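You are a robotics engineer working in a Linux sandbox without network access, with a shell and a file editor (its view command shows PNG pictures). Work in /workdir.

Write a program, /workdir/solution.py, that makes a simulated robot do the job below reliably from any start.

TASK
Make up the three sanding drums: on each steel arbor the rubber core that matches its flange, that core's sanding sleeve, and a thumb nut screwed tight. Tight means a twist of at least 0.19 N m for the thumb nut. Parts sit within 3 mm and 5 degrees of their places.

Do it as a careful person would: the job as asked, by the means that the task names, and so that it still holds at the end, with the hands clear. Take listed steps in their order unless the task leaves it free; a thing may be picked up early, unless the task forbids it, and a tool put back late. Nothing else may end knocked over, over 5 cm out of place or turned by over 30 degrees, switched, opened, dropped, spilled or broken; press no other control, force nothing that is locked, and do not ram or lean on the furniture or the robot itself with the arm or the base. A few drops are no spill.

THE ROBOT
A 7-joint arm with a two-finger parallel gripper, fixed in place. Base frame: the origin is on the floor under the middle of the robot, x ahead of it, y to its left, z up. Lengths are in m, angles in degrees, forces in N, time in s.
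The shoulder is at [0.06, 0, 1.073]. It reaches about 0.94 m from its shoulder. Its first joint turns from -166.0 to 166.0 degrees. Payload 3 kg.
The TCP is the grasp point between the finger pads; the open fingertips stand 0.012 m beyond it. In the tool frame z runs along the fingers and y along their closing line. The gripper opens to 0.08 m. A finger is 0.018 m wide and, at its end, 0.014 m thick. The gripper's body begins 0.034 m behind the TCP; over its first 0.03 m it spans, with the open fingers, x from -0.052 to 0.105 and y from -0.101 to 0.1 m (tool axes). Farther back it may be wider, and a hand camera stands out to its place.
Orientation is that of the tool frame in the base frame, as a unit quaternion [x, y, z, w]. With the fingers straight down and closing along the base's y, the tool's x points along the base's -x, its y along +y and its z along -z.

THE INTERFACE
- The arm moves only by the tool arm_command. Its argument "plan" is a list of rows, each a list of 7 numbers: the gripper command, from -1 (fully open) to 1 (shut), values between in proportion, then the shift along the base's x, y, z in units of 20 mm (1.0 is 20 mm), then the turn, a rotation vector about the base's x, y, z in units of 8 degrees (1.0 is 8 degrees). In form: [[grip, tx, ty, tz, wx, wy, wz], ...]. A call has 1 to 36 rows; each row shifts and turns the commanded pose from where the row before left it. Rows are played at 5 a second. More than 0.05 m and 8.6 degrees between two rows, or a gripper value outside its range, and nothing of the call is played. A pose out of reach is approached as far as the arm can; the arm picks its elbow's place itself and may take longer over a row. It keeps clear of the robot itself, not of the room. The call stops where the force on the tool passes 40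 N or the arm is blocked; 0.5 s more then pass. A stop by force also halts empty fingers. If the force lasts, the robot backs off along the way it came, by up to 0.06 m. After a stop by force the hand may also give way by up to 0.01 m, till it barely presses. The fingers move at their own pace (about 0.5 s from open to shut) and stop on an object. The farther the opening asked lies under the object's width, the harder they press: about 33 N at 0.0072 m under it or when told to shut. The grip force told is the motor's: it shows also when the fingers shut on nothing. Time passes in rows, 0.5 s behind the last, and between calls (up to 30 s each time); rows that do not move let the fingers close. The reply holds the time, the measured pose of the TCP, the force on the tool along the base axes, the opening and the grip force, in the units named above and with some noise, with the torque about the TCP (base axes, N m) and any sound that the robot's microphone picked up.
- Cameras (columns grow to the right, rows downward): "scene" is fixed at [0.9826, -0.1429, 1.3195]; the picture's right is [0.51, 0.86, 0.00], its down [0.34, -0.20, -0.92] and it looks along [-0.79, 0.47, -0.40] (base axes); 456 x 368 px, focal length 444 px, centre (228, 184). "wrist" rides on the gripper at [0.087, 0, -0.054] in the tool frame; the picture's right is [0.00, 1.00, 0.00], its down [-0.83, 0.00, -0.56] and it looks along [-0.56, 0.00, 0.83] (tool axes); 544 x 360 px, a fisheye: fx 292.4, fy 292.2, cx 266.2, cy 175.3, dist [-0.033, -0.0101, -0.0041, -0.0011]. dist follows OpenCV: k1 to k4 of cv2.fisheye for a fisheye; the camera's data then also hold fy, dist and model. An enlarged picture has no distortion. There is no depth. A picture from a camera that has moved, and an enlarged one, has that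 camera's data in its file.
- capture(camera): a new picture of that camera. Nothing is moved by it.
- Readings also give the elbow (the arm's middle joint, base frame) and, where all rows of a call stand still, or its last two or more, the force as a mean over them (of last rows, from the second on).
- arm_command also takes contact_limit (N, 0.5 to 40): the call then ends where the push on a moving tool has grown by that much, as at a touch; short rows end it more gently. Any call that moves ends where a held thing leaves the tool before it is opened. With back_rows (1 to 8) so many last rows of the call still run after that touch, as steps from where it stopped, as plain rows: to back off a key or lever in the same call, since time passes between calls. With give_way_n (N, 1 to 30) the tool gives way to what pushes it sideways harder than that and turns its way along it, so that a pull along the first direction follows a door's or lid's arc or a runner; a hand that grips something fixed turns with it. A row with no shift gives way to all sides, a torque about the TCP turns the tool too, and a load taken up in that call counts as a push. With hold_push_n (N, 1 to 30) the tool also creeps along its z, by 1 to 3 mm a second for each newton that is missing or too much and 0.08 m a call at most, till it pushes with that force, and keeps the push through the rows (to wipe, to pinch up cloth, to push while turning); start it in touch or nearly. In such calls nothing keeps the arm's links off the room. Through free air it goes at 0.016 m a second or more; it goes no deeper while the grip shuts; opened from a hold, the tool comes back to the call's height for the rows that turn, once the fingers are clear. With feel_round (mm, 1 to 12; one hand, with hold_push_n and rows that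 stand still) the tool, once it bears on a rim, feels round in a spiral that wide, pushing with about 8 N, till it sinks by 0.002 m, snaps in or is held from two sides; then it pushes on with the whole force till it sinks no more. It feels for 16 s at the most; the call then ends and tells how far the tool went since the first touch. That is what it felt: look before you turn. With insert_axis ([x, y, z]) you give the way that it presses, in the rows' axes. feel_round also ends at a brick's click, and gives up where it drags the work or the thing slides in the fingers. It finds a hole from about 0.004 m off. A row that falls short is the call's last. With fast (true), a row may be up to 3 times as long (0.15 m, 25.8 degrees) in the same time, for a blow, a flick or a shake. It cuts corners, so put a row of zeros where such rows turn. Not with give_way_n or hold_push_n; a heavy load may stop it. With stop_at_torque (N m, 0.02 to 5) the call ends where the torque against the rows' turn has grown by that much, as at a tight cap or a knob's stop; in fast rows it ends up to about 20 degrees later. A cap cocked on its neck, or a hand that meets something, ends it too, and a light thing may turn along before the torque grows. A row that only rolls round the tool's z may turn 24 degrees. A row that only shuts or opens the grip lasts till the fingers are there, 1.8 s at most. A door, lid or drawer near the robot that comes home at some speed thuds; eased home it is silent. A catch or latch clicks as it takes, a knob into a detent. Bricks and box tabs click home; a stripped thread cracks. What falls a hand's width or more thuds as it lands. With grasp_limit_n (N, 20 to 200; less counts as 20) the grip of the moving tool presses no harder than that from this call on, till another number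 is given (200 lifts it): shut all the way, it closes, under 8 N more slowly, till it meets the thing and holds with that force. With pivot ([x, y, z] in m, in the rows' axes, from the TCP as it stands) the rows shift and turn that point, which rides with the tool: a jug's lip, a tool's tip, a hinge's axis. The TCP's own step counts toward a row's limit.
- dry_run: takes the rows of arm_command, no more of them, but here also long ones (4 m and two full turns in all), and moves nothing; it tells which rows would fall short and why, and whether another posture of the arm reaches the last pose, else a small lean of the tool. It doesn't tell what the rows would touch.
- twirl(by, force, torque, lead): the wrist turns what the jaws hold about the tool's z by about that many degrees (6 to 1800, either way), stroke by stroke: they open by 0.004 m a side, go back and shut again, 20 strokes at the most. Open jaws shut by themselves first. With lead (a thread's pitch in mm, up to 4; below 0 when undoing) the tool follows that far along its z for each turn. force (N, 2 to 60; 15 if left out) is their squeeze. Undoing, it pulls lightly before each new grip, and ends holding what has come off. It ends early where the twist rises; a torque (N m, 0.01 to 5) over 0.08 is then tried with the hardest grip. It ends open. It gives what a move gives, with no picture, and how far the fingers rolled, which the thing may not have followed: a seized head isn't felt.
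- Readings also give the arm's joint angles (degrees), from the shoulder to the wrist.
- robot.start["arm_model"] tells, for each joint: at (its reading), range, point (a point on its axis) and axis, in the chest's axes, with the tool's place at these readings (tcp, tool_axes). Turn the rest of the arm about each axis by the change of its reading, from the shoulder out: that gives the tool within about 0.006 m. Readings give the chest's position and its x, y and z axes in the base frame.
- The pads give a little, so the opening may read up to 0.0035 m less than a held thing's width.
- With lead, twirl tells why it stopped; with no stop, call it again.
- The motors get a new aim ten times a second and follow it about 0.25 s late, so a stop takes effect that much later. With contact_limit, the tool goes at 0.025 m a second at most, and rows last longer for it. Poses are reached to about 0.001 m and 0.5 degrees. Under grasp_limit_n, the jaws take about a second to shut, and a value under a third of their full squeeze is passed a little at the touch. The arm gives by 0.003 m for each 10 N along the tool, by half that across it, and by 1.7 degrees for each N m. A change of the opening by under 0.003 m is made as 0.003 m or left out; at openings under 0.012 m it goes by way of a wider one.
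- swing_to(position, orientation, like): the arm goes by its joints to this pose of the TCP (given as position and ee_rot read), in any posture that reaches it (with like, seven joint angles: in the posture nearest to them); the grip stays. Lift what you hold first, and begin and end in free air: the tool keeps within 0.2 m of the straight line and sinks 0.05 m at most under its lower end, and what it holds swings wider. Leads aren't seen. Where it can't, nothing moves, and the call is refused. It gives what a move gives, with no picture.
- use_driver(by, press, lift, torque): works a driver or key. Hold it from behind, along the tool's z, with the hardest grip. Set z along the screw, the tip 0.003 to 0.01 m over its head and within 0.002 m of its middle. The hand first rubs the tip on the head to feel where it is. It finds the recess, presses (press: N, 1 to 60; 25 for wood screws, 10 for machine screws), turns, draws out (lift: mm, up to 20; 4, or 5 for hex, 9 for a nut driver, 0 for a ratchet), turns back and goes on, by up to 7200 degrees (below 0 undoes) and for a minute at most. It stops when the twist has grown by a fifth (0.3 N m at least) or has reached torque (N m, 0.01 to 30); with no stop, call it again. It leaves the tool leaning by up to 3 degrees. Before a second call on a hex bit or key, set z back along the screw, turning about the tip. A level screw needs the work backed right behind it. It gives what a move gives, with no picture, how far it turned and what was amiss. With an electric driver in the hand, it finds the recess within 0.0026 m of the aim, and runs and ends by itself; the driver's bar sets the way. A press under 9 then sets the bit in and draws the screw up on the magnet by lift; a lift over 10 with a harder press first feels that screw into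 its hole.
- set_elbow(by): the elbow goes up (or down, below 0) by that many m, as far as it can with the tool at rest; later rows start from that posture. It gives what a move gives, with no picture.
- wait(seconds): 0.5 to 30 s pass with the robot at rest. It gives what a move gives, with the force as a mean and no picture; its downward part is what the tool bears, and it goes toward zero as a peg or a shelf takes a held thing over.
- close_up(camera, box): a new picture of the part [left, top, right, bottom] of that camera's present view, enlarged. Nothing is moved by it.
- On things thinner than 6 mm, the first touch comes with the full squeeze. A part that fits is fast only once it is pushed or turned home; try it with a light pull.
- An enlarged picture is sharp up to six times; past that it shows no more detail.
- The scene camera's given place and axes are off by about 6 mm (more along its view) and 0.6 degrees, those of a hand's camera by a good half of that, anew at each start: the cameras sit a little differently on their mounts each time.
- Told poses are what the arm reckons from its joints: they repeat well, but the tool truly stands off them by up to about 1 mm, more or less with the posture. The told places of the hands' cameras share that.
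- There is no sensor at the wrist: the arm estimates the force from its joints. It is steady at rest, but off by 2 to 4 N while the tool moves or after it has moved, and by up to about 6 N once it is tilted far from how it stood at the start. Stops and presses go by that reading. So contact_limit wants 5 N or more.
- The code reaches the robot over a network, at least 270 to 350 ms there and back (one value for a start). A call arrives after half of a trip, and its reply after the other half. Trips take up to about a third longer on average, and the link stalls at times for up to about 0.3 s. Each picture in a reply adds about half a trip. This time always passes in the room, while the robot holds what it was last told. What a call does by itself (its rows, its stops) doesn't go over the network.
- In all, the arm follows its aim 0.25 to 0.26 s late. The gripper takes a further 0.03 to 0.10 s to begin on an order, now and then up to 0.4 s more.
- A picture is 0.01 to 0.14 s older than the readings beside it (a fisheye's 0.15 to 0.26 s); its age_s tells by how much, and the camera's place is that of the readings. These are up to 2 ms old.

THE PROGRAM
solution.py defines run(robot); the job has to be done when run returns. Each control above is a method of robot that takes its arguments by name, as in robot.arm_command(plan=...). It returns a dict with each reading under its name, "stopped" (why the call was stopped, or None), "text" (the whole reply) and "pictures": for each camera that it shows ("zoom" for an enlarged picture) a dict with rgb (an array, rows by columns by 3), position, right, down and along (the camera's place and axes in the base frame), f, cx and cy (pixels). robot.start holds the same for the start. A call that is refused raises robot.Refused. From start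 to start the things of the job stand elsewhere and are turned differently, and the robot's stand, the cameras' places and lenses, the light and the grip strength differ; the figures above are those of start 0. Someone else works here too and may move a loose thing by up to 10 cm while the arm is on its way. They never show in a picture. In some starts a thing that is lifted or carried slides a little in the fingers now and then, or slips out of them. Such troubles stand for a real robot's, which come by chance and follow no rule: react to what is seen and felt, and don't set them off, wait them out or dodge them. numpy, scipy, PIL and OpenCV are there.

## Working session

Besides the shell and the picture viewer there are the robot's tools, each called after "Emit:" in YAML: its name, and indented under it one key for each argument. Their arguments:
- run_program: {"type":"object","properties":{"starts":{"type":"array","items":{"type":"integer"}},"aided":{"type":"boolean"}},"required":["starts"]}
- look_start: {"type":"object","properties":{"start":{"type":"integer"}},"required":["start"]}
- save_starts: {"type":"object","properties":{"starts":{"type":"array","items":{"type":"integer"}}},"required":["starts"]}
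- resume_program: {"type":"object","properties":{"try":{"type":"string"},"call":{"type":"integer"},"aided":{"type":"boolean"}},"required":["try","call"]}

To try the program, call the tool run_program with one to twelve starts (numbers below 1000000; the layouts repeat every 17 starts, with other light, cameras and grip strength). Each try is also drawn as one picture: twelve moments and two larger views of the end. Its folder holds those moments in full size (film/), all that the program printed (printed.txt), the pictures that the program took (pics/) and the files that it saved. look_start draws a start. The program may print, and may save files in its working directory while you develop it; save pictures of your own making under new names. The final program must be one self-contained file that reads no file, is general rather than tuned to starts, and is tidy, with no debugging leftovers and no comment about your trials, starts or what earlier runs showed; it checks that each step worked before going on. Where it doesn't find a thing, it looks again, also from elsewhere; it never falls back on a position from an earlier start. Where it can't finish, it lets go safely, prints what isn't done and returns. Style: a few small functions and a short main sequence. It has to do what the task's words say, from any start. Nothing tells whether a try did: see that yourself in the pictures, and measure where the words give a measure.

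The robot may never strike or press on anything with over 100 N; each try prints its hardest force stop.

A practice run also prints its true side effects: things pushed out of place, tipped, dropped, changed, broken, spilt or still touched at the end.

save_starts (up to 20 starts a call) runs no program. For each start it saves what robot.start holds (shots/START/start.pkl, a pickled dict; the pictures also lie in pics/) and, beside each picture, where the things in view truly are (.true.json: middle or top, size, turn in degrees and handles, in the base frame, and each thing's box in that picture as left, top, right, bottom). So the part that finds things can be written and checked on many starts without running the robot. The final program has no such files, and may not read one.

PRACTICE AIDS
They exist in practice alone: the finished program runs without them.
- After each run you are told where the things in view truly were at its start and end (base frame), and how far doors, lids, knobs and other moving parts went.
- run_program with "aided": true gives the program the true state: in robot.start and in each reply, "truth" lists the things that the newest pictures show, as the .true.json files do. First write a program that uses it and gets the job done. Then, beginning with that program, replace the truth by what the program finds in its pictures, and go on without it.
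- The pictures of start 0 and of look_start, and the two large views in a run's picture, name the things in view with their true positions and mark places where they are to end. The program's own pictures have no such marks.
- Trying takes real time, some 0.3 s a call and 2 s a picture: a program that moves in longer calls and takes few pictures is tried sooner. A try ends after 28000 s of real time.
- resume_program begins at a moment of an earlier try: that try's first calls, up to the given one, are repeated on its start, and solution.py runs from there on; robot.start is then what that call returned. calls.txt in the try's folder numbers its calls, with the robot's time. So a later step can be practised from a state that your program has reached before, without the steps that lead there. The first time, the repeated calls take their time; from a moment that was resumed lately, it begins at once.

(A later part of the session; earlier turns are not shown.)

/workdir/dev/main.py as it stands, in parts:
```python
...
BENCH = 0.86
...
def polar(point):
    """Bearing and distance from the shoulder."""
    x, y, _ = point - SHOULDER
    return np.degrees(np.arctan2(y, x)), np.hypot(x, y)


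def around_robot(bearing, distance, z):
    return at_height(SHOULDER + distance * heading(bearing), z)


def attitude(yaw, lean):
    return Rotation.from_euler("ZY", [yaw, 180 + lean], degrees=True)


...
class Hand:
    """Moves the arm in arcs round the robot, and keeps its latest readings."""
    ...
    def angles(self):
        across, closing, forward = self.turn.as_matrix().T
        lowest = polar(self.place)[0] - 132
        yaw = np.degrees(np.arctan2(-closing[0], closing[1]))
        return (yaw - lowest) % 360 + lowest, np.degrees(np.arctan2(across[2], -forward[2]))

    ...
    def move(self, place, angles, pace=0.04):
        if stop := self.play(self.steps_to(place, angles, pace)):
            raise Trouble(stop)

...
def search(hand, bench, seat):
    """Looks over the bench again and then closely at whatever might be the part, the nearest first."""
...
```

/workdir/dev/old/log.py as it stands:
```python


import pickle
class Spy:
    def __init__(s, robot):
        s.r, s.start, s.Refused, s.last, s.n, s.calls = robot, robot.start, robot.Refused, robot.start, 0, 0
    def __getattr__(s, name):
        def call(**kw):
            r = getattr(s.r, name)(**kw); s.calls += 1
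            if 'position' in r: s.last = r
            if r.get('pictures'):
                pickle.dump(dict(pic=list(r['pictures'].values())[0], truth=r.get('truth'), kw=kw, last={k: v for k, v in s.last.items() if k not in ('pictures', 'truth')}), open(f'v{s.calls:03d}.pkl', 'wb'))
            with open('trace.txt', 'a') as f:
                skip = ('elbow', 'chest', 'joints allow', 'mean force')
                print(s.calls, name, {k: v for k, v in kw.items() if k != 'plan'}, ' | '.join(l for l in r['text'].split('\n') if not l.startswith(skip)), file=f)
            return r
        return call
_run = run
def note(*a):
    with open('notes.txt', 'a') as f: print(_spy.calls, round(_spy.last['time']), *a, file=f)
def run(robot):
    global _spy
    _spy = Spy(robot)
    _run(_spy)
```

```bash
cd /workdir/runs; for s in 8 9; do echo == $s; grep -B4 'TROUBLE' 021_start$s/notes.txt | grep -v '^\S* \S* \(still\|spots\)' | awk 'BEGIN{RS="--\n"} !/practice drop/ || /TROUBLE the/ {printf "%s--\n",$0}' | cut -c1-150 | grep -v posture | head -60; done
```

```text
== 8
260 441 confirm 0.965 <core38 [463.9 157.9 910.1] tilt 0 err [-0.1 -0.1 1.1] truetilt 0> [-0.3 -0.1 1.1]
260 441 plan -0.506 96 -10 0 <core50 [281.0 248.2 885.0] tilt 0 err [1.0 0.2 0.0] truetilt 0>
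263 447 close 0.642 <core50 [280.7 248.0 885.0] tilt 0 err [0.7 0.0 0.0] truetilt 0> [-0.4 -0.2 0.0]
267 461 grip 0 0.1 [31.2 -12.9 97.7] None
267 461 TROUBLE the fingers did not close on the core
--
324 541 plan -0.2 0 0 0 <core50 [280.1 248.4 887.8] tilt 0 err [0.1 0.4 2.8] truetilt 0>
327 546 close 0.872 <core50 [280.0 248.2 887.8] tilt 0 err [-0.0 0.2 2.8] truetilt 0> [-0.1 -0.3 0.0]
333 570 grip 0 23.3 [0.1 -0.1 214.9] None
333 570 TROUBLE the fingers did not close on the core
--
390 646 plan -1 -78 15 0 <core50 [279.9 248.6 887.6] tilt 0 err [-0.1 0.6 2.6] truetilt 0>
393 654 close 0.897 <core50 [279.9 248.6 887.6] tilt 0 err [-0.1 0.6 2.6] truetilt 0> [0.0 0.1 0.0]
396 665 grip 0 18.7 [4.7 -2.6 21.8] None
396 665 TROUBLE the fingers did not close on the core
--
453 744 plan -1.09 180 25 0 <core50 [278.7 247.1 887.3] tilt 0 err [-0.3 0.1 2.3] truetilt 0>
456 749 close 0.898 <core50 [278.7 247.0 887.3] tilt 0 err [-0.3 0.0 2.3] truetilt 0> [0.0 -0.1 0.0]
463 762 grip 0 0 [-40.9 44.6 237.0] None
463 762 TROUBLE the fingers did not close on the core
--
520 839 plan -1.85 45 -20 0 <core50 [278.7 246.9 887.4] tilt 0 err [-0.3 -0.1 2.4] truetilt 0>
523 846 close 0.898 <core50 [278.7 246.9 887.4] tilt 0 err [-0.3 -0.1 2.4] truetilt 0> [-0.1 -0.0 0.0]
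530 856 grip 0 24.3 [-44.1 45.4 237.0] None
530 856 TROUBLE the fingers did not close on the core
--
587 937 plan -2 144 -31 0 <core50 [278.9 246.9 887.4] tilt 0 err [-0.1 -0.1 2.4] truetilt 0>
590 943 close 0.891 <core50 [278.9 246.8 887.4] tilt 0 err [-0.1 -0.2 2.4] truetilt 0> [-0.0 -0.1 0.0]
597 954 grip 0 15.6 [-46.5 41.8 236.5] None
597 954 TROUBLE the fingers did not close on the core
--
1179 1983 plan -0.875 48 -25 0 <nut25 [346.8 397.3 873.3] tilt 89 err [-0.2 0.3 0.3] truetilt 90>
1182 1990 close 0.774 <nut25 [347.0 397.2 873.3] tilt 89 err [0.0 0.2 0.3] truetilt 90> [0.2 -0.0 0.0]
1185 2001 grip 0.0241 31.4 [-0.7 0.2 -0.3] None
1186 2004 TROUBLE the held thing left the tool
--
== 9
160 242 plan -7.44 -18 0 0 <core26 [384.2 353.9 873.7] tilt 89 err [0.2 -0.1 0.7] truetilt 90>
163 251 close 0.852 <core26 [383.9 353.8 873.7] tilt 89 err [-0.1 -0.2 0.7] truetilt 90> [-0.3 -0.1 0.0]
164 256 grip 0.0383 0 [-0.2 0.9 41.3] the force on the tool changed by as much as was asked
164 256 TROUBLE the force on the tool changed by as much as was asked
--
221 345 plan -6.62 165 0 0 <core26 [384.1 354.4 873.3] tilt 89 err [0.1 0.4 0.3] truetilt 90>
224 350 close 0.735 <core26 [384.5 354.4 873.3] tilt 89 err [0.5 0.4 0.3] truetilt 90> [0.4 0.0 0.0]
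225 356 grip 0.0378 0.1 [-0.2 0.2 41.4] the force on the tool changed by as much as was asked
225 356 TROUBLE the force on the tool changed by as much as was asked
--
282 443 plan -11.8 -15 0 0 <core26 [384.2 354.3 873.4] tilt 89 err [0.2 0.3 0.4] truetilt 90>
285 453 close 0.823 <core26 [383.7 354.2 873.4] tilt 89 err [-0.3 0.2 0.4] truetilt 90> [-0.5 -0.1 0.0]
286 458 grip 0.0381 0 [0.6 0.4 41.6] the force on the tool changed by as much as was asked
286 458 TROUBLE the force on the tool changed by as much as was asked
--
343 548 plan -11.7 165 0 0 <core26 [384.3 354.4 873.2] tilt 89 err [0.3 0.4 0.2] truetilt 90>
346 554 close 0.741 <core26 [384.3 354.4 873.2] tilt 89 err [0.3 0.4 0.2] truetilt 90> [0.1 0.0 0.0]
347 559 grip 0.0381 0 [-0.2 0.6 41.7] the force on the tool changed by as much as was asked
347 559 TROUBLE the force on the tool changed by as much as was asked
--
404 647 plan -17.1 -15 0 0 <core26 [384.3 354.3 873.3] tilt 89 err [0.3 0.3 0.3] truetilt 90>
407 657 close 0.819 <core26 [384.1 354.3 873.3] tilt 89 err [0.1 0.3 0.3] truetilt 90> [-0.2 -0.0 0.0]
408 662 grip 0.0378 0.1 [-0.0 -0.0 41.9] the force on the tool passed its limit at 40 N (the readings are from after the stop)
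408 662 TROUBLE the force on the tool passed its limit at 40 N (the readings are from after the stop)
--
465 750 plan -16.9 162 0 0 <core26 [384.5 354.4 873.3] tilt 90 err [0.5 0.4 0.3] truetilt 90>
468 756 close 0.744 <core26 [384.5 354.6 873.3] tilt 90 err [0.5 0.6 0.3] truetilt 90> [0.0 0.2 0.0]
469 762 grip 0.0381 0 [-1.8 0.3 41.9] the force on the tool changed by as much as was asked
469 762 TROUBLE the force on the tool changed by as much as was asked
471 765 plan -0.0656 45 0 0 <core38 [450.3 550.1 885.0] tilt 0 err [0.3 0.1 0.0] truetilt 0>
474 770 close 0.892 <core38 [450.3 549.9 885.0] tilt 0 err [0.3 -0.1 0.0] truetilt 0> [0.0 -0.1 0.0]
477 779 grip 0.0359 21.3 [-0.0 -0.0 0.2] None
479 784 MISHAP
480 785 TROUBLE practice drop
--
619 1028 lower 21 -40.2 [-0.4 0.5 32.9] the force on the tool changed by as much as was asked
620 1045 feel [-1.1 1.3 31.7] None ['chest axes: [[1.0, 0.0, 0.0002], [0.0, 1.0, 0.0002], [-0.0002, -0.0002, 1.0]]', 'stops so far: 1, the hardes
621 1047 on [-0.5 2.8 31.1] the force on the tool changed by as much as was asked
626 1054 confirm 0.00184 <core38 [463.7 258.4 909.0] tilt 0> [0.0 -0.0 0.0]
626 1054 TROUBLE the core is not seen in its place
--
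766 1285 plan -1.22 18 -28 0 <core50 [345.2 212.7 885.1] tilt 90 err [0.2 0.7 1.1] truetilt 90>
769 1293 close 0.572 <core50 [344.9 211.9 885.1] tilt 90 err [-0.1 -0.1 1.1] truetilt 90> [-0.3 -0.8 0.0]
774 1308 grip 0 16.5 [-28.3 -40.5 119.1] None
774 1308 TROUBLE the fingers did not close on the core
--
831 1396 plan -5.04 195 0 0 <core50 [345.1 212.7 885.1] tilt 90 err [0.1 0.7 1.1] truetilt 90>
834 1400 close 0.698 <core50 [345.3 212.9 885.1] tilt 90 err [0.3 0.9 1.1] truetilt 90> [0.2 0.2 0.0]
839 1408 grip 0 16.4 [2.8 10.2 118.5] None
839 1408 TROUBLE the fingers did not close on the core
--
966 1616 plan -1.94 48 45 0 <core50 [345.1 467.4 884.6] tilt 89 err [0.1 0.4 0.6] truetilt 90>
969 1625 close 0.937 <core50 [344.9 468.0 884.6] tilt 89 err [-0.1 1.0 0.6] truetilt 90> [-0.2 0.7 0.0]
972 1636 grip 0.0467 20.7 [-0.3 0.2 -0.2] None
973 1638 TROUBLE the held thing left the tool
--
1457 2496 plan -0.781 -36 -25 0 <sleeve32 [315.2 260.0 874.5] tilt 88 err [0.2 0.0 -1.5] truetilt 90>
1460 2501 close 0.976 <sleeve32 [315.4 260.1 874.5] tilt 88 err [0.4 0.1 -1.5] truetilt 90> [0.1 0.1 0.0]
1467 2522 grip 0 16.4 [-58.6 66.3 233.7] None
1467 2522 TROUBLE the fingers did not close on the sleeve
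```

```bash
cd /workdir/dev; cat > joints.py <<'E'
from data import *
d,a,b=sys.argv[1],int(sys.argv[2]),int(sys.argv[3])
for l in open('/workdir/runs/'+d+'/trace.txt'):
    m=re.search(r'position: (\[.*?\]) \| ee_rot: (\[.*?\]).*joint angles: (\[.*?\])',l)
    if not m or not a<=int(l.split()[0])<=b or ' wait ' in l: continue
    p=np.array(eval(m[1])); R=Rotation.from_quat(eval(m[2]))
    h=Hand.__new__(Hand); h.now=dict(position=p,ee_rot=R.as_quat())
    print(*l.split()[:2],'b %.0f d %.2f z %.2f'%(*polar(p),p[2]),'yaw %.0f lean %.0f'%(h.angles[0]-polar(p)[0],h.angles[1]),np.int32(eval(m[3])),'OUT' if 'out of reach' in l else '')
E
python3 joints.py 021_start8 0 210; grep -h set_elbow /workdir/runs/*/calls.txt | head -3; grep -h swing_to /workdir/runs/*/calls.txt | head -3
```

```text
1 arm_command b 22 d 0.48 z 1.18 yaw 0 lean 15 [ 59  -6 -35 106  -2  93   2] 
4 arm_command b 22 d 0.44 z 1.12 yaw -80 lean 0 [ 46 -23 -21 133  -8  69  87] 
11 arm_command b 22 d 0.44 z 1.12 yaw 40 lean 0 [ 69 -29 -41 132 -19  71 -23] 
18 arm_command b 22 d 0.44 z 1.12 yaw 160 lean -0 [  93  -46  -56  130  -37   81 -128] 
25 arm_command b 10 d 0.41 z 0.98 yaw 171 lean -0 [  84  -51  -71  146  -53   67 -132] 
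30 arm_command b 21 d 0.43 z 0.98 yaw 120 lean 0 [ 94 -35 -71 144 -41  57 -88] 
37 arm_command b 30 d 0.47 z 0.98 yaw 31 lean -0 [ 95 -14 -64 140 -17  47 -17] 
42 arm_command b 21 d 0.43 z 0.98 yaw -80 lean -0 [ 65 -16 -44 146 -16  46  92] 
49 arm_command b 21 d 0.43 z 1.14 yaw -80 lean -0 [ 64 -28 -36 131 -17  73  94] 
50 arm_command b -18 d 0.53 z 1.16 yaw 165 lean 25 [  73  -65  -61  126  -75   83 -118] 
53 arm_command b 2 d 0.53 z 1.16 yaw 165 lean 25 [  90  -60  -61  126  -71   79 -119] 
56 arm_command b 21 d 0.53 z 1.16 yaw 165 lean 25 [ 107  -56  -62  126  -68   75 -121] 
59 arm_command b 41 d 0.53 z 1.16 yaw 165 lean 25 [ 123  -51  -61  127  -65   71 -121] 
62 arm_command b 60 d 0.53 z 1.16 yaw 165 lean 25 [ 140  -47  -61  127  -61   67 -124] 
65 arm_command b 60 d 0.49 z 1.16 yaw -0 lean 10 [127 -14 -61 110 -11  86  10] 
68 arm_command b 41 d 0.49 z 1.16 yaw -0 lean 10 [116 -19 -67 110 -15  87  13] 
71 arm_command b 21 d 0.49 z 1.16 yaw -0 lean 10 [103 -25 -70 110 -20  89  18] 
74 arm_command b 2 d 0.49 z 1.16 yaw 0 lean 10 [ 87 -30 -71 109 -24  91  21] 
77 arm_command b -18 d 0.49 z 1.16 yaw 0 lean 10 [ 71 -35 -71 109 -29  93  25] 
80 arm_command b -18 d 0.34 z 1.16 yaw 0 lean 10 [ 48 -54 -45 133 -29  99  35] 
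83 arm_command b 2 d 0.34 z 1.16 yaw 0 lean 10 [ 60 -49 -42 134 -26  96  30] 
86 arm_command b 21 d 0.34 z 1.16 yaw 0 lean 10 [ 72 -44 -38 134 -21  93  25] 
89 arm_command b 41 d 0.34 z 1.16 yaw 0 lean 10 [ 83 -41 -32 135 -17  90  19] 
92 arm_command b 60 d 0.34 z 1.16 yaw -0 lean 10 [ 94 -37 -26 135 -13  89  15] 
95 arm_command b 55 d 0.55 z 1.01 yaw 45 lean -0 [103   6 -49 122   6  53 -49] 
98 arm_command b 55 d 0.55 z 0.91 yaw 45 lean -0 [ 99  18 -44 126  19  42 -58] 
99 arm_command b 55 d 0.55 z 0.90 yaw 45 lean 0 [ 98  20 -43 126  20  40 -59] 
100 arm_command b 55 d 0.55 z 0.90 yaw 45 lean 0 [ 98  20 -43 126  20  40 -59] 
101 arm_command b 55 d 0.55 z 1.00 yaw 45 lean 0 [102   7 -47 123   6  52 -49] 
102 arm_command b 52 d 0.53 z 1.00 yaw 49 lean 36 [104  25 -50 106  -7  83 -45] 
103 arm_command b 52 d 0.53 z 1.00 yaw 49 lean 36 [104  25 -50 106  -7  83 -45] 
104 arm_command b 52 d 0.53 z 1.00 yaw 49 lean 36 [104  25 -50 106  -7  83 -45] 
105 arm_command b 52 d 0.53 z 1.01 yaw 48 lean 36 [104  25 -49 104  -6  84 -45] 
106 arm_command b 52 d 0.53 z 1.14 yaw 48 lean 36 [106  18 -52  92 -11 100 -48] 
107 arm_command b -18 d 0.53 z 1.16 yaw 165 lean 25 [  67  -55  -62  127  -68   74 -121] 
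110 arm_command b 2 d 0.53 z 1.16 yaw 165 lean 25 [  84  -50  -61  127  -64   70 -123] 
113 arm_command b 21 d 0.53 z 1.16 yaw 165 lean 25 [ 100  -46  -61  127  -60   66 -124] 
116 arm_command b 41 d 0.53 z 1.16 yaw 165 lean 25 [ 115  -41  -59  128  -56   61 -126] 
119 arm_command b 60 d 0.53 z 1.16 yaw 165 lean 25 [ 131  -37  -57  128  -51   58 -129] 
122 arm_command b 60 d 0.49 z 1.16 yaw -0 lean 10 [114 -10 -50 110  -6  86   6] 
125 arm_command b 41 d 0.49 z 1.16 yaw -0 lean 10 [107 -14 -60 110 -10  86   9] 
128 arm_command b 21 d 0.49 z 1.16 yaw 0 lean 10 [ 96 -19 -66 110 -15  87  13] 
131 arm_command b 2 d 0.49 z 1.16 yaw 0 lean 10 [ 83 -24 -69 110 -20  89  17] 
134 arm_command b -18 d 0.49 z 1.16 yaw -0 lean 10 [ 67 -29 -71 109 -24  91  21] 
137 arm_command b -18 d 0.34 z 1.16 yaw -0 lean 10 [ 44 -51 -43 133 -28  97  32] 
140 arm_command b 2 d 0.34 z 1.16 yaw 0 lean 10 [ 57 -47 -40 134 -23  94  27] 
143 arm_command b 21 d 0.34 z 1.16 yaw 0 lean 10 [ 68 -42 -35 134 -19  92  22] 
146 arm_command b 41 d 0.34 z 1.16 yaw 0 lean 10 [ 79 -39 -29 135 -15  90  17] 
149 arm_command b 61 d 0.34 z 1.16 yaw -0 lean 10 [ 89 -36 -22 135 -11  89  12] 
152 arm_command b 54 d 0.49 z 1.01 yaw -70 lean 0 [ 76  -5 -22 133  -2  51  72] 
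155 arm_command b 54 d 0.49 z 1.01 yaw 45 lean -0 [ 85  -5 -30 133  -3  51 -42] 
158 arm_command b 54 d 0.49 z 1.01 yaw 160 lean -0 [  86   -5  -32  133   -3   51 -157] 
161 arm_command b 64 d 0.47 z 1.01 yaw -78 lean -28 [ 52  -9  19 140 -32  51 107] 
164 arm_command b 57 d 0.49 z 0.89 yaw -71 lean -28 [ 58   7   3 140 -51  36 118] 
165 arm_command b 56 d 0.49 z 0.88 yaw -70 lean -28 [ 71   9 -11 140 -50  32 118] 
166 arm_command b 56 d 0.49 z 0.88 yaw -70 lean -28 [ 71   9 -11 140 -50  32 118] 
167 arm_command b 67 d 0.46 z 1.06 yaw -82 lean -28 [ 77 -12   0 136 -32  61 107] 
168 arm_command b 31 d 0.47 z 1.06 yaw 110 lean 63 [ 87 -12 -35 141 -73  78 -50] 
171 arm_command b 31 d 0.47 z 0.98 yaw 111 lean 63 [ 85   0 -35 143 -73  67 -40] 
172 arm_command b 31 d 0.47 z 0.92 yaw 110 lean 63 [ 83   9 -34 142 -74  60 -33] 
173 arm_command b 31 d 0.47 z 0.92 yaw 110 lean 63 [ 83   9 -34 142 -74  60 -33] 
174 arm_command b 52 d 0.44 z 1.01 yaw 89 lean 62 [ 94   0 -20 135 -55  84 -39] 
175 arm_command b 30 d 0.47 z 1.01 yaw 111 lean -0 [ 87 -16 -56 138 -17  52 -98] 
178 arm_command b 36 d 0.61 z 1.01 yaw 63 lean 0 [ 86  23 -55 108  22  59 -77] 
181 arm_command b 36 d 0.61 z 0.91 yaw 63 lean 0 [ 82  32 -49 112  31  50 -83] 
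182 arm_command b 36 d 0.61 z 0.90 yaw 63 lean -0 [ 80  32 -47 112  32  48 -84] 
183 arm_command b 36 d 0.61 z 0.90 yaw 63 lean -0 [ 81  32 -47 112  32  48 -84] 
184 arm_command b 36 d 0.61 z 1.00 yaw 63 lean -0 [ 86  23 -55 109  22  58 -78] 
185 arm_command b 33 d 0.55 z 1.00 yaw 67 lean 33 [101  31 -67 111  -1  70 -65] 
186 arm_command b 33 d 0.55 z 1.00 yaw 67 lean 33 [100  31 -67 111  -1  70 -65] 
187 arm_command b 33 d 0.55 z 1.00 yaw 67 lean 33 [100  31 -67 111  -1  70 -65] 
188 arm_command b 33 d 0.55 z 1.01 yaw 66 lean 33 [100  31 -67 109  -1  72 -65] 
189 arm_command b 33 d 0.55 z 1.14 yaw 66 lean 33 [106  23 -74  98  -7  87 -67] 
190 arm_command b -18 d 0.53 z 1.16 yaw 165 lean 25 [ 124   22 -143  132   11   41 -172] 
193 arm_command b 2 d 0.53 z 1.16 yaw 165 lean 25 [ 135   25 -136  132   16   42 -176] 
196 arm_command b 21 d 0.53 z 1.16 yaw 165 lean 25 [ 146   29 -129  131   25   44 -182] 
199 arm_command b 41 d 0.53 z 1.16 yaw 165 lean 25 [ 158   34 -123  131   33   47 -187] 
202 arm_command b 58 d 0.53 z 1.16 yaw 165 lean 25 [ 163   46 -117  129   47   55 -197] OUT
205 arm_command b 58 d 0.53 z 1.16 yaw 165 lean 25 [ 163   46 -117  129   47   55 -197] OUT
208 arm_command b 58 d 0.53 z 1.16 yaw 165 lean 25 [ 163   46 -117  129   47   55 -197] OUT
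```

```bash
cd /workdir/dev; python3 - <<'E'
from data import *
for d in sorted(glob.glob('/workdir/runs/015_*')+glob.glob('/workdir/runs/01[678]_*')+glob.glob('/workdir/runs/020_*')):
    try: T=open(d+'/trace.txt').read()
    except: continue
    Q=np.array([eval(x) for x in re.findall(r'joint angles: (\[.*?\])',T)])
    print(d[-11:],len(Q),Q.min(0).astype(int),Q.max(0).astype(int),T.count('out of reach'))
E
cp /workdir/solution.py /tmp/sol_dev_keep.py
(grep -v '#dev$' main.py; cat <<'E'
def run(robot):
    hand = Hand(robot)
    B = 21
    def show(tag): print(tag, round(hand.now['time'],1), np.round(hand.place,3), np.round(hand.angles), np.int32(hand.now['joint angles']), np.round(hand.now['elbow'],2), 'OUT' if 'out of reach' in hand.now['text'] else '')
    def home():
        try:
            hand.now = robot.swing_to(position=around_robot(B, 0.45, BENCH + 0.32).tolist(), orientation=attitude(B + 45, 0).as_quat().tolist(), like=[B, -25, 0, 125, 0, 80, -45])
            show('swing')
        except robot.Refused as e: print('refused', e)
    print(list(robot.start))
    show('start')
    for mode in ('none', 'elbow'):
        home()
        print(hand.now['text'])
        rng = np.random.default_rng(1)
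        for i in range(40):
            b = B + rng.uniform(-35, 35)
            hand.move(around_robot(b, rng.uniform(0.33, 0.55), BENCH + rng.choice([0.2, 0.3])), (b + rng.uniform(-100, 190), rng.choice([0, 0, 10, 25, 50, -15])))
            show('move')
            if mode == 'elbow' and abs(hand.now['joint angles'][2]) > 25:
                hand.now = robot.set_elbow(by=0.3); show('   elbow')
                if i < 4: print(hand.now['text'])
    home()
E
) > ../solution.py; grep -n "joint" /workdir/runs/020_start2/calls.txt | head -2; python3 -c "
import pickle; s=pickle.load(open('/workdir/shots/5/start.pkl','rb')); print(list(s))"
```

```text
/015_start1 47 [ -20  -10   -3   76  -18   22 -173] [ 27  21  41 145   5  93  81] 0
015_start11 47 [ -18  -11  -10   80  -13   22 -173] [ 27  18  29 146   4  94  80] 0
015_start12 47 [  36  -15  -11   86  -10   21 -174] [ 75  13  29 150   4  94  80] 0
015_start13 47 [ -25   -4    5   58  -29   24 -164] [ 36  33  48 130   0 100  82] 0
015_start16 47 [   9   -7  -31   71  -11   22 -174] [ 54  26   9 142  12  96  77] 0
/015_start2 49 [  -3   -4  -20   55  -19   26 -168] [ 49  35  27 124   9 104  74] 0
/015_start3 47 [ -16  -19   -4   90  -10   22 -176] [ 25  10  32 153  14  94  79] 0
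/015_start4 47 [   3   -5  -20   63  -15   23 -172] [ 52  29  19 137   9  98  77] 0
/015_start6 47 [  17  -29  -45  102  -26   23 -167] [ 68   1   2 160   0  94  81] 0
/015_start7 47 [-142   -5    7   60  -32   23 -162] [-76  33  58 138   3 100  83] 0
/015_start9 47 [  26  -29  -42  102  -24   24 -166] [ 78   0   5 160   2  94  80] 0
/016_start1 288 [ -21  -17  -12   74  -17   22 -173] [ 41  37  42 152   5  94  81] 0
016_start11 188 [ -18  -18  -10   61  -13   21 -173] [ 27  51  29 153   3  94  80] 0
016_start12 343 [  -5  -44  -10   86  -30   -9 -175] [ 75  42  64 170  45  94  80] 0
016_start13 324 [ -30   -5   -1   29  -46   25 -164] [ 40  58  50 139   2 116  82] 1
/016_start2 249 [  -6  -11  -20   58  -42   14 -168] [ 49  55  39 146  25 104  74] 0
/016_start7 288 [-143   -9  -12   60  -31   22 -178] [-63  46  56 143  30  99  83] 0
/017_start0 72 [  32  -43  -44  105  -45   15 -164] [ 68   0  -7 157  13  94  86] 0
/017_start1 72 [ -19  -27   10  105  -24   14 -172] [  3  14  36 147  30  94  91] 0
017_start12 72 [  35  -32   -1  105  -23   11 -174] [ 72   7  25 152  31  94  88] 0
018_start11 355 [ -10  -11  -18   80  -12   34 -160] [ 34  22  22 138   5  94  80] 0
/018_start7 287 [-131   -5  -20   58  -25   35 -174] [-71  31  45 136  16 101  82] 0
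020_start12 1652 [ -42  -27  -29   86  -32   14 -182] [ 92  34  85 160  13  94 111] 0
020_start13 423 [ -13   -5  -98   29  -26   11 -159] [105  87  37 139  86 100 119] 4
/020_start2 444 [   0  -13 -112   57  -17    9 -168] [115  73  23 146  76 114 119] 0
/020_start7 321 [-129   -9 -102   59  -25   33 -198] [-12  93  43 143  90 102 118] 2
['stopped', 'text', 'time', 'position', 'ee_rot', 'contact_force', 'wrist_torque', 'grip_width', 'finger_force', 'joint angles', 'elbow', 'chest position', 'chest axes', 'pictures', 'arm_model']
```

Emit:
run_program:
  starts: [8]

```text
start 8: the program ran to its end; ended at 347 s after 90 calls; force stops 0; side effects: none; picture: runs/022_start8/film.png
truly, at the start (base frame, m): small drum core middle [0.372, 0.451, 0.885], turned -152.0 degrees; small sanding sleeve middle [0.489, 0.3, 0.884], turned 87.0 degrees; medium drum core middle [0.551, 0.361, 0.885], turned -77.0 degrees; medium sanding sleeve middle [0.374, 0.122, 0.884], turned -115.0 degrees; large drum core middle [0.28, 0.248, 0.885], turned -45.0 degrees; large sanding sleeve middle [0.404, -0.068, 0.884], turned 97.0 degrees; thumb nut middle [0.414, 0.218, 0.868], turned -21.0 degrees; thumb nut middle [0.406, 0.392, 0.868], turned -58.0 degrees; thumb nut middle [0.497, -0.016, 0.868], turned -119.0 degrees
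truly, at the end (base frame, m): small drum core middle [0.372, 0.451, 0.885], turned -152.0 degrees; small sanding sleeve middle [0.489, 0.3, 0.884], turned 87.0 degrees; medium drum core middle [0.551, 0.361, 0.885], turned -77.0 degrees; medium sanding sleeve middle [0.374, 0.122, 0.884], turned -115.0 degrees; large drum core middle [0.28, 0.248, 0.885], turned -45.0 degrees; large sanding sleeve middle [0.404, -0.068, 0.884], turned 97.0 degrees; thumb nut middle [0.414, 0.218, 0.868], turned -21.0 degrees; thumb nut middle [0.406, 0.392, 0.868], turned -58.0 degrees; thumb nut middle [0.497, -0.016, 0.868], turned -119.0 degrees; pencil middle [0.555, 0.13, 0.864], turned -85.0 degrees; pine offcut middle [0.57, 0.3, 0.87], turned -80.0 degrees; sanding disc middle [0.776, 0.09, 0.99], turned to 0.0 degrees (shut 0.0, open 360.0); dowel pin middle [0.67, 0.306, 0.894], turned -90.0 degrees; dowel pin middle [0.658, 0.327, 0.894], turned -90.0 degrees; dowel pin middle [0.682, 0.327, 0.894], turned -90.0 degrees; dowel tin middle [0.67, 0.32, 0.88], turned -90.0 degrees
truly, parts that move: sanding disc turns from 0 (shut) to 360 (open) degrees: 0 at the start, 0 to 0 on the way, 0 at the end; vice jaw slides from 0 (shut) to 80 (open) mm: 0 at the start, 0 to 0 on the way, 0 at the end; vice screw bar turns from 0 (shut) to 200 (open) degrees: 0 at the start, 0 to 0 on the way, 0 at the end
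03  1.4 ] 
move 273.9 [0.385 0.205 1.16 ] [-6. 50.] [ 20  -3   0 111  22 117  28] [0.12 0.02 1.39] 
move 275.4 [0.306 0.24  1.159] [-8. 50.] [ 23 -14   3 123  28 112  34] [0.06 0.   1.4 ] 
move 277.8 [0.45  0.084 1.061] [-36.  50.] [  8   0 -10 122  26 100  28] [ 0.15 -0.    1.39] 
move 281.0 [0.382 0.079 1.16 ] [36.  0.] [ 23 -42  -7 143  -5  78 -16] [-0.07 -0.07  1.36] 
move 283.9 [ 0.526 -0.054  1.16 ] [104.  10.] [ 30 -21 -29 125 -21  72 -94] [ 0.04 -0.06  1.39] 
   elbow 285.4 [ 0.526 -0.054  1.161] [103.  10.] [ 10 -18 -12 125 -14  70 -99] [ 0.04 -0.02  1.4 ] OUT
move 288.1 [0.421 0.224 1.16 ] [115. -15.] [ 27 -24  -1 131  15  73 -94] [ 0.01 -0.03  1.4 ] 
move 292.3 [0.358 0.275 1.16 ] [-1. 25.] [  9 -16  23 119  18  97  29] [0.04 0.03 1.4 ] 
move 294.2 [0.276 0.317 1.06 ] [-23.  -0.] [ 11 -37  40 147  25  64  57] [-0.09  0.02  1.36] 
   elbow 296.0 [0.276 0.317 1.06 ] [-23.   0.] [ 40 -29  14 148   8  60  72] [-0.02 -0.04  1.39] OUT
move 299.2 [0.557 0.035 1.06 ] [-59.  50.] [ 11  12 -23 108  38  99  37] [ 0.21 -0.01  1.36] 
move 303.1 [0.473 0.091 1.06 ] [45. 25.] [ 25  -7  -7 126 -11  83 -22] [0.1  0.01 1.4 ] 
move 304.9 [0.518 0.234 1.161] [33. 50.] [ 33  29  -6  65  -3 134  -7] [0.25 0.12 1.31] 
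move 308.0 [0.452 0.123 1.06 ] [-24.   1.] [ 24 -23  -7 144  -2  58  43] [ 0.02 -0.03  1.4 ] 
move 311.4 [0.456 0.041 1.16 ] [73. -0.] [ 39 -33 -27 134 -14  76 -53] [-0.   -0.1   1.38] 
   elbow 312.8 [0.457 0.04  1.159] [73. -0.] [ 29 -31 -19 134 -10  75 -57] [-0.01 -0.07  1.38] OUT
move 316.9 [0.353 0.406 1.06 ] [174.  50.] [ 51 -11  14 140 -62  51 -66] [0.05 0.02 1.4 ] 
move 320.5 [0.53  0.247 1.16 ] [73. 50.] [ 37  21   2  79 -29 120 -38] [0.21 0.12 1.34] 
move 325.6 [ 0.493 -0.065  1.159] [-70.   0.] [  9 -22 -15 128  -6  73  67] [ 0.01 -0.03  1.4 ] 
move 332.2 [0.529 0.183 1.16 ] [145.   0.] [  46  -11  -22  117   -4   73 -120] [ 0.09 -0.01  1.4 ] 
move 336.1 [0.394 0.141 1.06 ] [ 39. -15.] [ 25 -41  -4 162   1  44 -17] [-0.07 -0.07  1.36] 
move 339.2 [0.573 0.06  1.16 ] [119.   0.] [  37   -9  -28  114   -4   73 -109] [ 0.1  -0.02  1.4 ] 
   elbow 340.4 [0.573 0.06  1.16 ] [119.   0.] [  37   -9  -28  114   -4   73 -109] [ 0.1  -0.02  1.4 ] OUT
move 342.1 [ 0.476 -0.007  1.159] [144.   0.] [  37  -31  -31  131  -16   76 -130] [ 0.   -0.1   1.38] 
   elbow 343.4 [ 0.477 -0.006  1.16 ] [143.  -0.] [  30  -29  -25  131  -12   75 -132] [ 0.   -0.08  1.38] OUT
swing 346.5 [0.48  0.161 1.18 ] [66.  0.] [ 18 -20   1 123   0  76 -45] [ 0.03 -0.01  1.4 ]
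```

```bash
cd /workdir/runs; cut -c1-200 022_start8/printed.txt | grep -v '^\(chest\|contact\|wrist\|grip\|finger\|elbow:\|ee_rot\|time\|position\|joint angles\)' | head -85; for s in 0 3 4 5 8 9; do head -1 021_start$s/trace.txt | grep -o 'joint angles[^|]*'; python3 -c "
import pickle; s=pickle.load(open('/workdir/shots/$s/start.pkl','rb')); print(s['joint angles'])"; done
```

```text
['stopped', 'text', 'time', 'position', 'ee_rot', 'contact_force', 'wrist_torque', 'grip_width', 'finger_force', 'joint angles', 'elbow', 'chest position', 'chest axes', 'pictures', 'arm_model']
start 0.0 [0.201 0.425 1.216] [0. 0.] [ 75 -20  -3 118  -1  81  72] [ 0.06 -0.03  1.4 ] 
swing 3.7 [0.48  0.161 1.18 ] [66.  0.] [ 18 -19   2 123   0  76 -45] [ 0.03 -0.01  1.4 ] 
move 8.1 [0.56  0.2   1.059] [197.  -0.] [  28    0   -6  121    0   60 -175] [0.13 0.03 1.39] 
move 13.8 [0.479 0.058 1.06 ] [26. 50.] [ 11  10   2 107 -10 110 -11] [0.2  0.03 1.37] 
move 16.2 [0.366 0.138 1.159] [81. 50.] [ 26 -17  15 127 -27 108 -40] [0.03 0.01 1.4 ] 
move 19.0 [0.557 0.08  1.06 ] [40.  0.] [ 12  -6  -3 128   0  58 -31] [0.1  0.01 1.4 ] 
move 21.8 [ 0.477 -0.033  1.16 ] [-28.  -0.] [  0 -25  -4 131  -1  73  25] [-0.   -0.01  1.39] 
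move 29.5 [0.367 0.244 1.058] [223.  10.] [  59  -34  -21  154  -15   49 -173] [ 0.03 -0.11  1.38] 
move 35.5 [0.352 0.393 1.06 ] [33. 25.] [ 37   5  14 110   5  87  16] [0.14 0.08 1.38] 
move 39.2 [ 0.602 -0.027  1.06 ] [-69.  25.] [  4   7 -15 110  23  77  49] [ 0.18 -0.01  1.38] 
move 47.2 [0.495 0.249 1.061] [196.  25.] [  37  -16   -7  146  -17   27 -152] [ 0.06 -0.01  1.4 ] 
move 56.7 [ 0.498 -0.087  1.159] [-94.  10.] [ -6 -19  -7 126   7  75  78] [ 0.03 -0.01  1.4 ] 
move 60.4 [0.504 0.265 1.059] [ 7. 25.] [ 18   9  10 105   7  88  20] [0.18 0.06 1.37] 
move 65.5 [0.374 0.312 1.16 ] [163.  25.] [  37  -27   13  136  -18   61 -105] [-0.01 -0.03  1.39] 
move 68.7 [ 0.57  -0.033  1.06 ] [125.  50.] [  3 -11   1 141 -69  45 -69] [0.08 0.   1.4 ] 
move 75.2 [ 0.567 -0.005  1.06 ] [-77.   0.] [ -1  -6   0 127   0  58  76] [ 0.11 -0.    1.4 ] 
move 80.4 [0.421 0.373 1.159] [ 83. -15.] [ 32 -14   9 124  14  58 -47] [0.05 0.01 1.4 ] 
move 83.5 [0.39 0.03 1.16] [114.  25.] [ 22 -45  -3 148 -27  77 -87] [-0.09 -0.07  1.35] 
move 85.9 [0.339 0.274 1.06 ] [130.   1.] [ 42 -26   1 147   0  60 -85] [ 0.01 -0.04  1.39] 
move 88.2 [0.461 0.365 1.161] [82. -0.] [ 35  -3   6 109   0  73 -40] [0.1  0.04 1.39] 
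move 92.7 [0.34  0.317 1.16 ] [-44.  25.] [ 27 -23   8 130  28  79  72] [ 0.01 -0.01  1.39] 
move 100.0 [0.504 0.291 1.16 ] [190.  50.] [  38  -21   -5  141  -61   21 -107] [ 0.04 -0.03  1.4 ] 
move 106.3 [0.386 0.205 1.16 ] [-7. 50.] [ 19  -3   0 111  22 117  28] [0.12 0.02 1.39] 
move 107.7 [0.306 0.24  1.16 ] [-8. 49.] [ 22 -14   4 123  28 112  34] [0.06 0.01 1.4 ] 
move 110.0 [0.45  0.085 1.06 ] [-36.  50.] [  7   0  -9 121  26 101  28] [ 0.15 -0.    1.39] 
move 113.2 [0.382 0.079 1.16 ] [36. -0.] [ 23 -42  -7 143  -4  78 -17] [-0.08 -0.07  1.36] 
move 116.1 [ 0.527 -0.055  1.16 ] [104.  10.] [ 30 -20 -29 125 -20  72 -95] [ 0.04 -0.06  1.39] 
move 118.5 [0.421 0.224 1.16 ] [115. -15.] [ 48 -26 -19 132   6  71 -85] [ 0.03 -0.07  1.39] 
move 122.8 [0.358 0.275 1.16 ] [-0. 25.] [ 29 -15   5 120  15  95  33] [0.05 0.   1.4 ] 
move 124.6 [0.276 0.317 1.06 ] [-23.  -0.] [ 32 -30  22 148  12  60  68] [-0.04 -0.02  1.38] 
move 127.9 [0.556 0.036 1.06 ] [-58.  50.] [  3  11 -14 108  37  98  38] [ 0.2  -0.01  1.37] 
move 131.8 [0.472 0.09  1.06 ] [45. 25.] [ 17  -7   0 126 -11  83 -23] [0.1  0.01 1.4 ] 
move 133.9 [0.519 0.235 1.16 ] [33. 50.] [ 25  29   5  65  -5 135  -3] [0.26 0.1  1.31] 
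move 136.9 [0.452 0.122 1.06 ] [-23.   0.] [ 16 -23   0 144   0  58  40] [ 0.01 -0.01  1.4 ] 
move 140.4 [0.458 0.04  1.16 ] [74. -0.] [ 28 -31 -18 134 -10  75 -58] [-0.01 -0.07  1.38] 
move 144.2 [0.354 0.406 1.059] [174.  50.] [ 50 -11  15 140 -61  52 -67] [0.06 0.03 1.4 ] 
move 147.9 [0.531 0.248 1.161] [73. 50.] [ 40  21  -1  79 -29 120 -38] [0.21 0.12 1.34] 
move 152.9 [ 0.493 -0.066  1.16 ] [-70.   0.] [ 10 -22 -16 128  -6  74  67] [ 0.02 -0.03  1.39] 
move 159.6 [0.528 0.184 1.16 ] [145.  -0.] [  47  -11  -24  117   -5   73 -119] [ 0.09 -0.02  1.4 ] 
move 163.4 [0.394 0.141 1.06 ] [ 39. -15.] [ 26 -41  -5 162   1  44 -17] [-0.07 -0.07  1.37] 
move 166.5 [0.573 0.06  1.16 ] [120.   0.] [  38   -9  -30  114   -5   73 -109] [ 0.1  -0.02  1.4 ] 
move 168.1 [ 0.476 -0.006  1.16 ] [143.   0.] [  38  -31  -32  131  -16   76 -128] [ 0.01 -0.1   1.38] 
swing 171.1 [0.48  0.162 1.18 ] [66. -0.] [ 18 -19   2 123   0  76 -45] [ 0.03 -0.01  1.4 ] 
move 175.6 [0.56 0.2  1.06] [197.  -0.] [  28    0   -6  121    0   59 -175] [0.13 0.03 1.39] 
move 181.2 [0.479 0.057 1.059] [26. 50.] [ 11  10   2 107 -11 110 -11] [0.2  0.03 1.37] 
move 183.7 [0.366 0.14  1.16 ] [81. 50.] [ 26 -17  15 127 -27 108 -41] [0.03 0.01 1.4 ] 
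move 186.3 [0.557 0.08  1.061] [41. -0.] [ 12  -6  -3 128   0  58 -31] [0.1  0.01 1.4 ] 
move 189.2 [ 0.478 -0.034  1.159] [-29.  -0.] [  0 -25  -4 131  -2  73  25] [-0.   -0.01  1.39] 
move 196.8 [0.366 0.244 1.061] [223.  10.] [  59  -34  -20  154  -15   49 -173] [ 0.03 -0.11  1.38] 
move 202.9 [0.352 0.393 1.06 ] [34. 25.] [ 36   5  14 110   5  88  16] [0.14 0.08 1.38] 
move 206.5 [ 0.603 -0.027  1.061] [-69.  25.] [  4   7 -15 110  23  77  50] [ 0.18 -0.01  1.38] 
move 214.6 [0.496 0.249 1.061] [196.  25.] [  37  -16   -7  146  -17   27 -152] [ 0.06 -0.01  1.4 ] 
move 224.1 [ 0.498 -0.087  1.158] [-93.  10.] [ -6 -19  -7 126   7  75  77] [ 0.03 -0.01  1.4 ] 
move 227.9 [0.504 0.266 1.06 ] [ 7. 25.] [ 17   9  10 105   7  88  20] [0.18 0.05 1.37] 
move 232.9 [0.374 0.312 1.161] [164.  25.] [  37  -27   13  136  -19   61 -105] [-0.01 -0.03  1.39] 
move 236.3 [ 0.569 -0.033  1.059] [124.  50.] [  3 -11   2 141 -68  45 -69] [0.08 0.   1.4 ] 
move 242.8 [ 0.566 -0.005  1.06 ] [-77.   0.] [ -1  -6   0 127   0  58  76] [0.11 0.   1.4 ] 
move 248.0 [0.422 0.373 1.16 ] [ 83. -15.] [ 32 -14   9 124  14  58 -46] [0.05 0.01 1.4 ] 
move 251.1 [0.391 0.03  1.159] [114.  25.] [ 22 -45  -3 148 -27  77 -87] [-0.09 -0.07  1.35] 
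move 253.6 [0.339 0.276 1.061] [130.   0.] [ 43 -26   1 147   0  59 -85] [ 0.01 -0.04  1.39] 
move 255.8 [0.461 0.365 1.16 ] [82. -0.] [ 35  -3   6 109   0  73 -39] [0.1  0.04 1.39] 
move 260.2 [0.339 0.317 1.16 ] [-44.  25.] [ 29 -23   6 131  27  78  73] [ 0.01 -0.02  1.4 ] 
move 267.6 [0.506 0.291 1.16 ] [190.  50.] [  39  -20   -6  141  -60   22 -108] [ 0.04 -0.03  1.4 ] 
move 273.9 [0.385 0.205 1.16 ] [-6. 50.] [ 20  -3   0 111  22 117  28] [0.12 0.02 1.39] 
move 275.4 [0.306 0.24  1.159] [-8. 50.] [ 23 -14   3 123  28 112  34] [0.06 0.   1.4 ] 
move 277.8 [0.45  0.084 1.061] [-36.  50.] [  8   0 -10 122  26 100  28] [ 0.15 -0.    1.39] 
move 281.0 [0.382 0.079 1.16 ] [36.  0.] [ 23 -42  -7 143  -5  78 -16] [-0.07 -0.07  1.36] 
move 283.9 [ 0.526 -0.054  1.16 ] [104.  10.] [ 30 -21 -29 125 -21  72 -94] [ 0.04 -0.06  1.39] 
   elbow 285.4 [ 0.526 -0.054  1.161] [103.  10.] [ 10 -18 -12 125 -14  70 -99] [ 0.04 -0.02  1.4 ] OUT
move 288.1 [0.421 0.224 1.16 ] [115. -15.] [ 27 -24  -1 131  15  73 -94] [ 0.01 -0.03  1.4 ] 
move 292.3 [0.358 0.275 1.16 ] [-1. 25.] [  9 -16  23 119  18  97  29] [0.04 0.03 1.4 ] 
move 294.2 [0.276 0.317 1.06 ] [-23.  -0.] [ 11 -37  40 147  25  64  57] [-0.09  0.02  1.36] 
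   elbow 296.0 [0.276 0.317 1.06 ] [-23.   0.] [ 40 -29  14 148   8  60  72] [-0.02 -0.04  1.39] OUT
move 299.2 [0.557 0.035 1.06 ] [-59.  50.] [ 11  12 -23 108  38  99  37] [ 0.21 -0.01  1.36] 
move 303.1 [0.473 0.091 1.06 ] [45. 25.] [ 25  -7  -7 126 -11  83 -22] [0.1  0.01 1.4 ] 
move 304.9 [0.518 0.234 1.161] [33. 50.] [ 33  29  -6  65  -3 134  -7] [0.25 0.12 1.31] 
move 308.0 [0.452 0.123 1.06 ] [-24.   1.] [ 24 -23  -7 144  -2  58  43] [ 0.02 -0.03  1.4 ] 
move 311.4 [0.456 0.041 1.16 ] [73. -0.] [ 39 -33 -27 134 -14  76 -53] [-0.   -0.1   1.38] 
   elbow 312.8 [0.457 0.04  1.159] [73. -0.] [ 29 -31 -19 134 -10  75 -57] [-0.01 -0.07  1.38] OUT
move 316.9 [0.353 0.406 1.06 ] [174.  50.] [ 51 -11  14 140 -62  51 -66] [0.05 0.02 1.4 ] 
move 320.5 [0.53  0.247 1.16 ] [73. 50.] [ 37  21   2  79 -29 120 -38] [0.21 0.12 1.34] 
move 325.6 [ 0.493 -0.065  1.159] [-70.   0.] [  9 -22 -15 128  -6  73  67] [ 0.01 -0.03  1.4 ] 
move 332.2 [0.529 0.183 1.16 ] [145.   0.] [  46  -11  -22  117   -4   73 -120] [ 0.09 -0.01  1.4 ] 
move 336.1 [0.394 0.141 1.06 ] [ 39. -15.] [ 25 -41  -4 162   1  44 -17] [-0.07 -0.07  1.36] 
joint angles: [59.2, -5.2, -23.6, 105.7, -1.8, 94.3, 1.3]
[73.0, -28.0, 9.8, 132.7, 4.7, 75.0, 80.5]
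joint angles: [0.9, -5.3, 21.9, 105.8, 1.7, 93.9, -1.6]
[-18.2, -29.3, -1.8, 134.1, -0.9, 75.2, -19.6]
joint angles: [36.4, -5.0, -17.1, 105.8, -1.0, 94.0, 1.0]
[48.8, -16.3, 1.2, 122.3, 0.3, 74.1, 49.9]
joint angles: [26.0, -4.8, 3.8, 105.7, 0.3, 94.0, -0.4]
[16.5, -44.2, -1.0, 146.7, -0.7, 77.5, 15.9]
joint angles: [59.8, -6.2, -35.8, 106.0, -2.6, 93.9, 2.4]
[75.4, -20.4, -3.2, 118.8, -1.1, 81.5, 72.6]
joint angles: [52.6, -4.8, -6.6, 105.6, -0.3, 94.2, 0.4]
[52.7, -17.9, 1.4, 124.1, 0.5, 73.8, 53.9]
```

```bash
cd /workdir/runs; for d in 020_start13 018_start11; do grep -B1 ' twirl ' $d/trace.txt | sed 's/ | ee_rot.*| joint angles/ j/; s/| stops so far[^|]*//' | cut -c1-420 | head -16; done; grep -n "twirl" 020_start13/calls.txt | head -3
```

```text
284 arm_command {'grasp_limit_n': 200} time: 469.1 | position: [0.6647, 0.3331, 0.9585] j: [7.2, 34.0, 26.5, 90.8, -16.7, 59.2, -80.3]
285 twirl {'by': 1440, 'force': 15, 'torque': 0.6, 'lead': 1.25} time: 530.0 | position: [0.6635, 0.3346, 0.956] j: [35.6, 31.6, -7.8, 91.1, 3.9, 57.9, 109.0] | fingers rolled: 1100.0 | strokes: 7
286 capture {'camera': 'wrist'} taken
287 twirl {'by': 1440, 'force': 15, 'torque': 0.6, 'lead': 1.25} time: 599.6 | position: [0.6641, 0.3344, 0.952] j: [34.4, 32.0, -6.5, 90.9, 3.7, 57.9, 99.5] | fingers rolled: 1070.0 | strokes: 7
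--
346 arm_command {'grasp_limit_n': 200} time: 689.6 | position: [0.6643, 0.2563, 0.9588] j: [28.2, 25.1, -5.9, 101.1, 2.9, 53.6, -91.8]
347 twirl {'by': 1440, 'force': 15, 'torque': 0.6, 'lead': 1.25} time: 751.9 | position: [0.6638, 0.2578, 0.9553] j: [52.7, 29.6, -34.1, 100.6, 20.2, 55.4, 118.5] | fingers rolled: 1120.0 | strokes: 7
348 capture {'camera': 'wrist'} taken
349 twirl {'by': 1440, 'force': 15, 'torque': 0.6, 'lead': 1.25} time: 811.6 | position: [0.664, 0.2568, 0.9521] j: [53.9, 30.1, -35.4, 101.0, 21.4, 55.0, 118.6] | fingers rolled: 900.0 | strokes: 6
--
382 capture {'camera': 'wrist'} taken
383 twirl {'by': 1440, 'force': 15, 'torque': 0.6, 'lead': 1.25} time: 882.7 | position: [0.6638, 0.2571, 0.9516] j: [74.7, 45.8, -63.8, 99.1, 45.5, 64.1, -22.7] | fingers rolled: 174.0 | strokes: 4 | stopped: it turns too hard, or the strokes slip, at about 0.35 N m
--
437 arm_command {'grasp_limit_n': 200} time: 959.1 | position: [0.6641, 0.1684, 0.9588] j: [63.0, 31.4, -53.3, 107.3, 30.0, 56.0, -108.8]
438 twirl {'by': 1440, 'force': 15, 'torque': 0.6, 'lead': 1.25} time: 1020.1 | position: [0.6639, 0.1694, 0.9559] j: [50.6, 25.8, -38.3, 107.4, 18.9, 53.6, 118.8] | fingers rolled: 1120.0 | strokes: 7
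439 capture {'camera': 'wrist'} taken
285:285 530.0 s twirl
287:287 599.6 s twirl
347:347 751.9 s twirl
```

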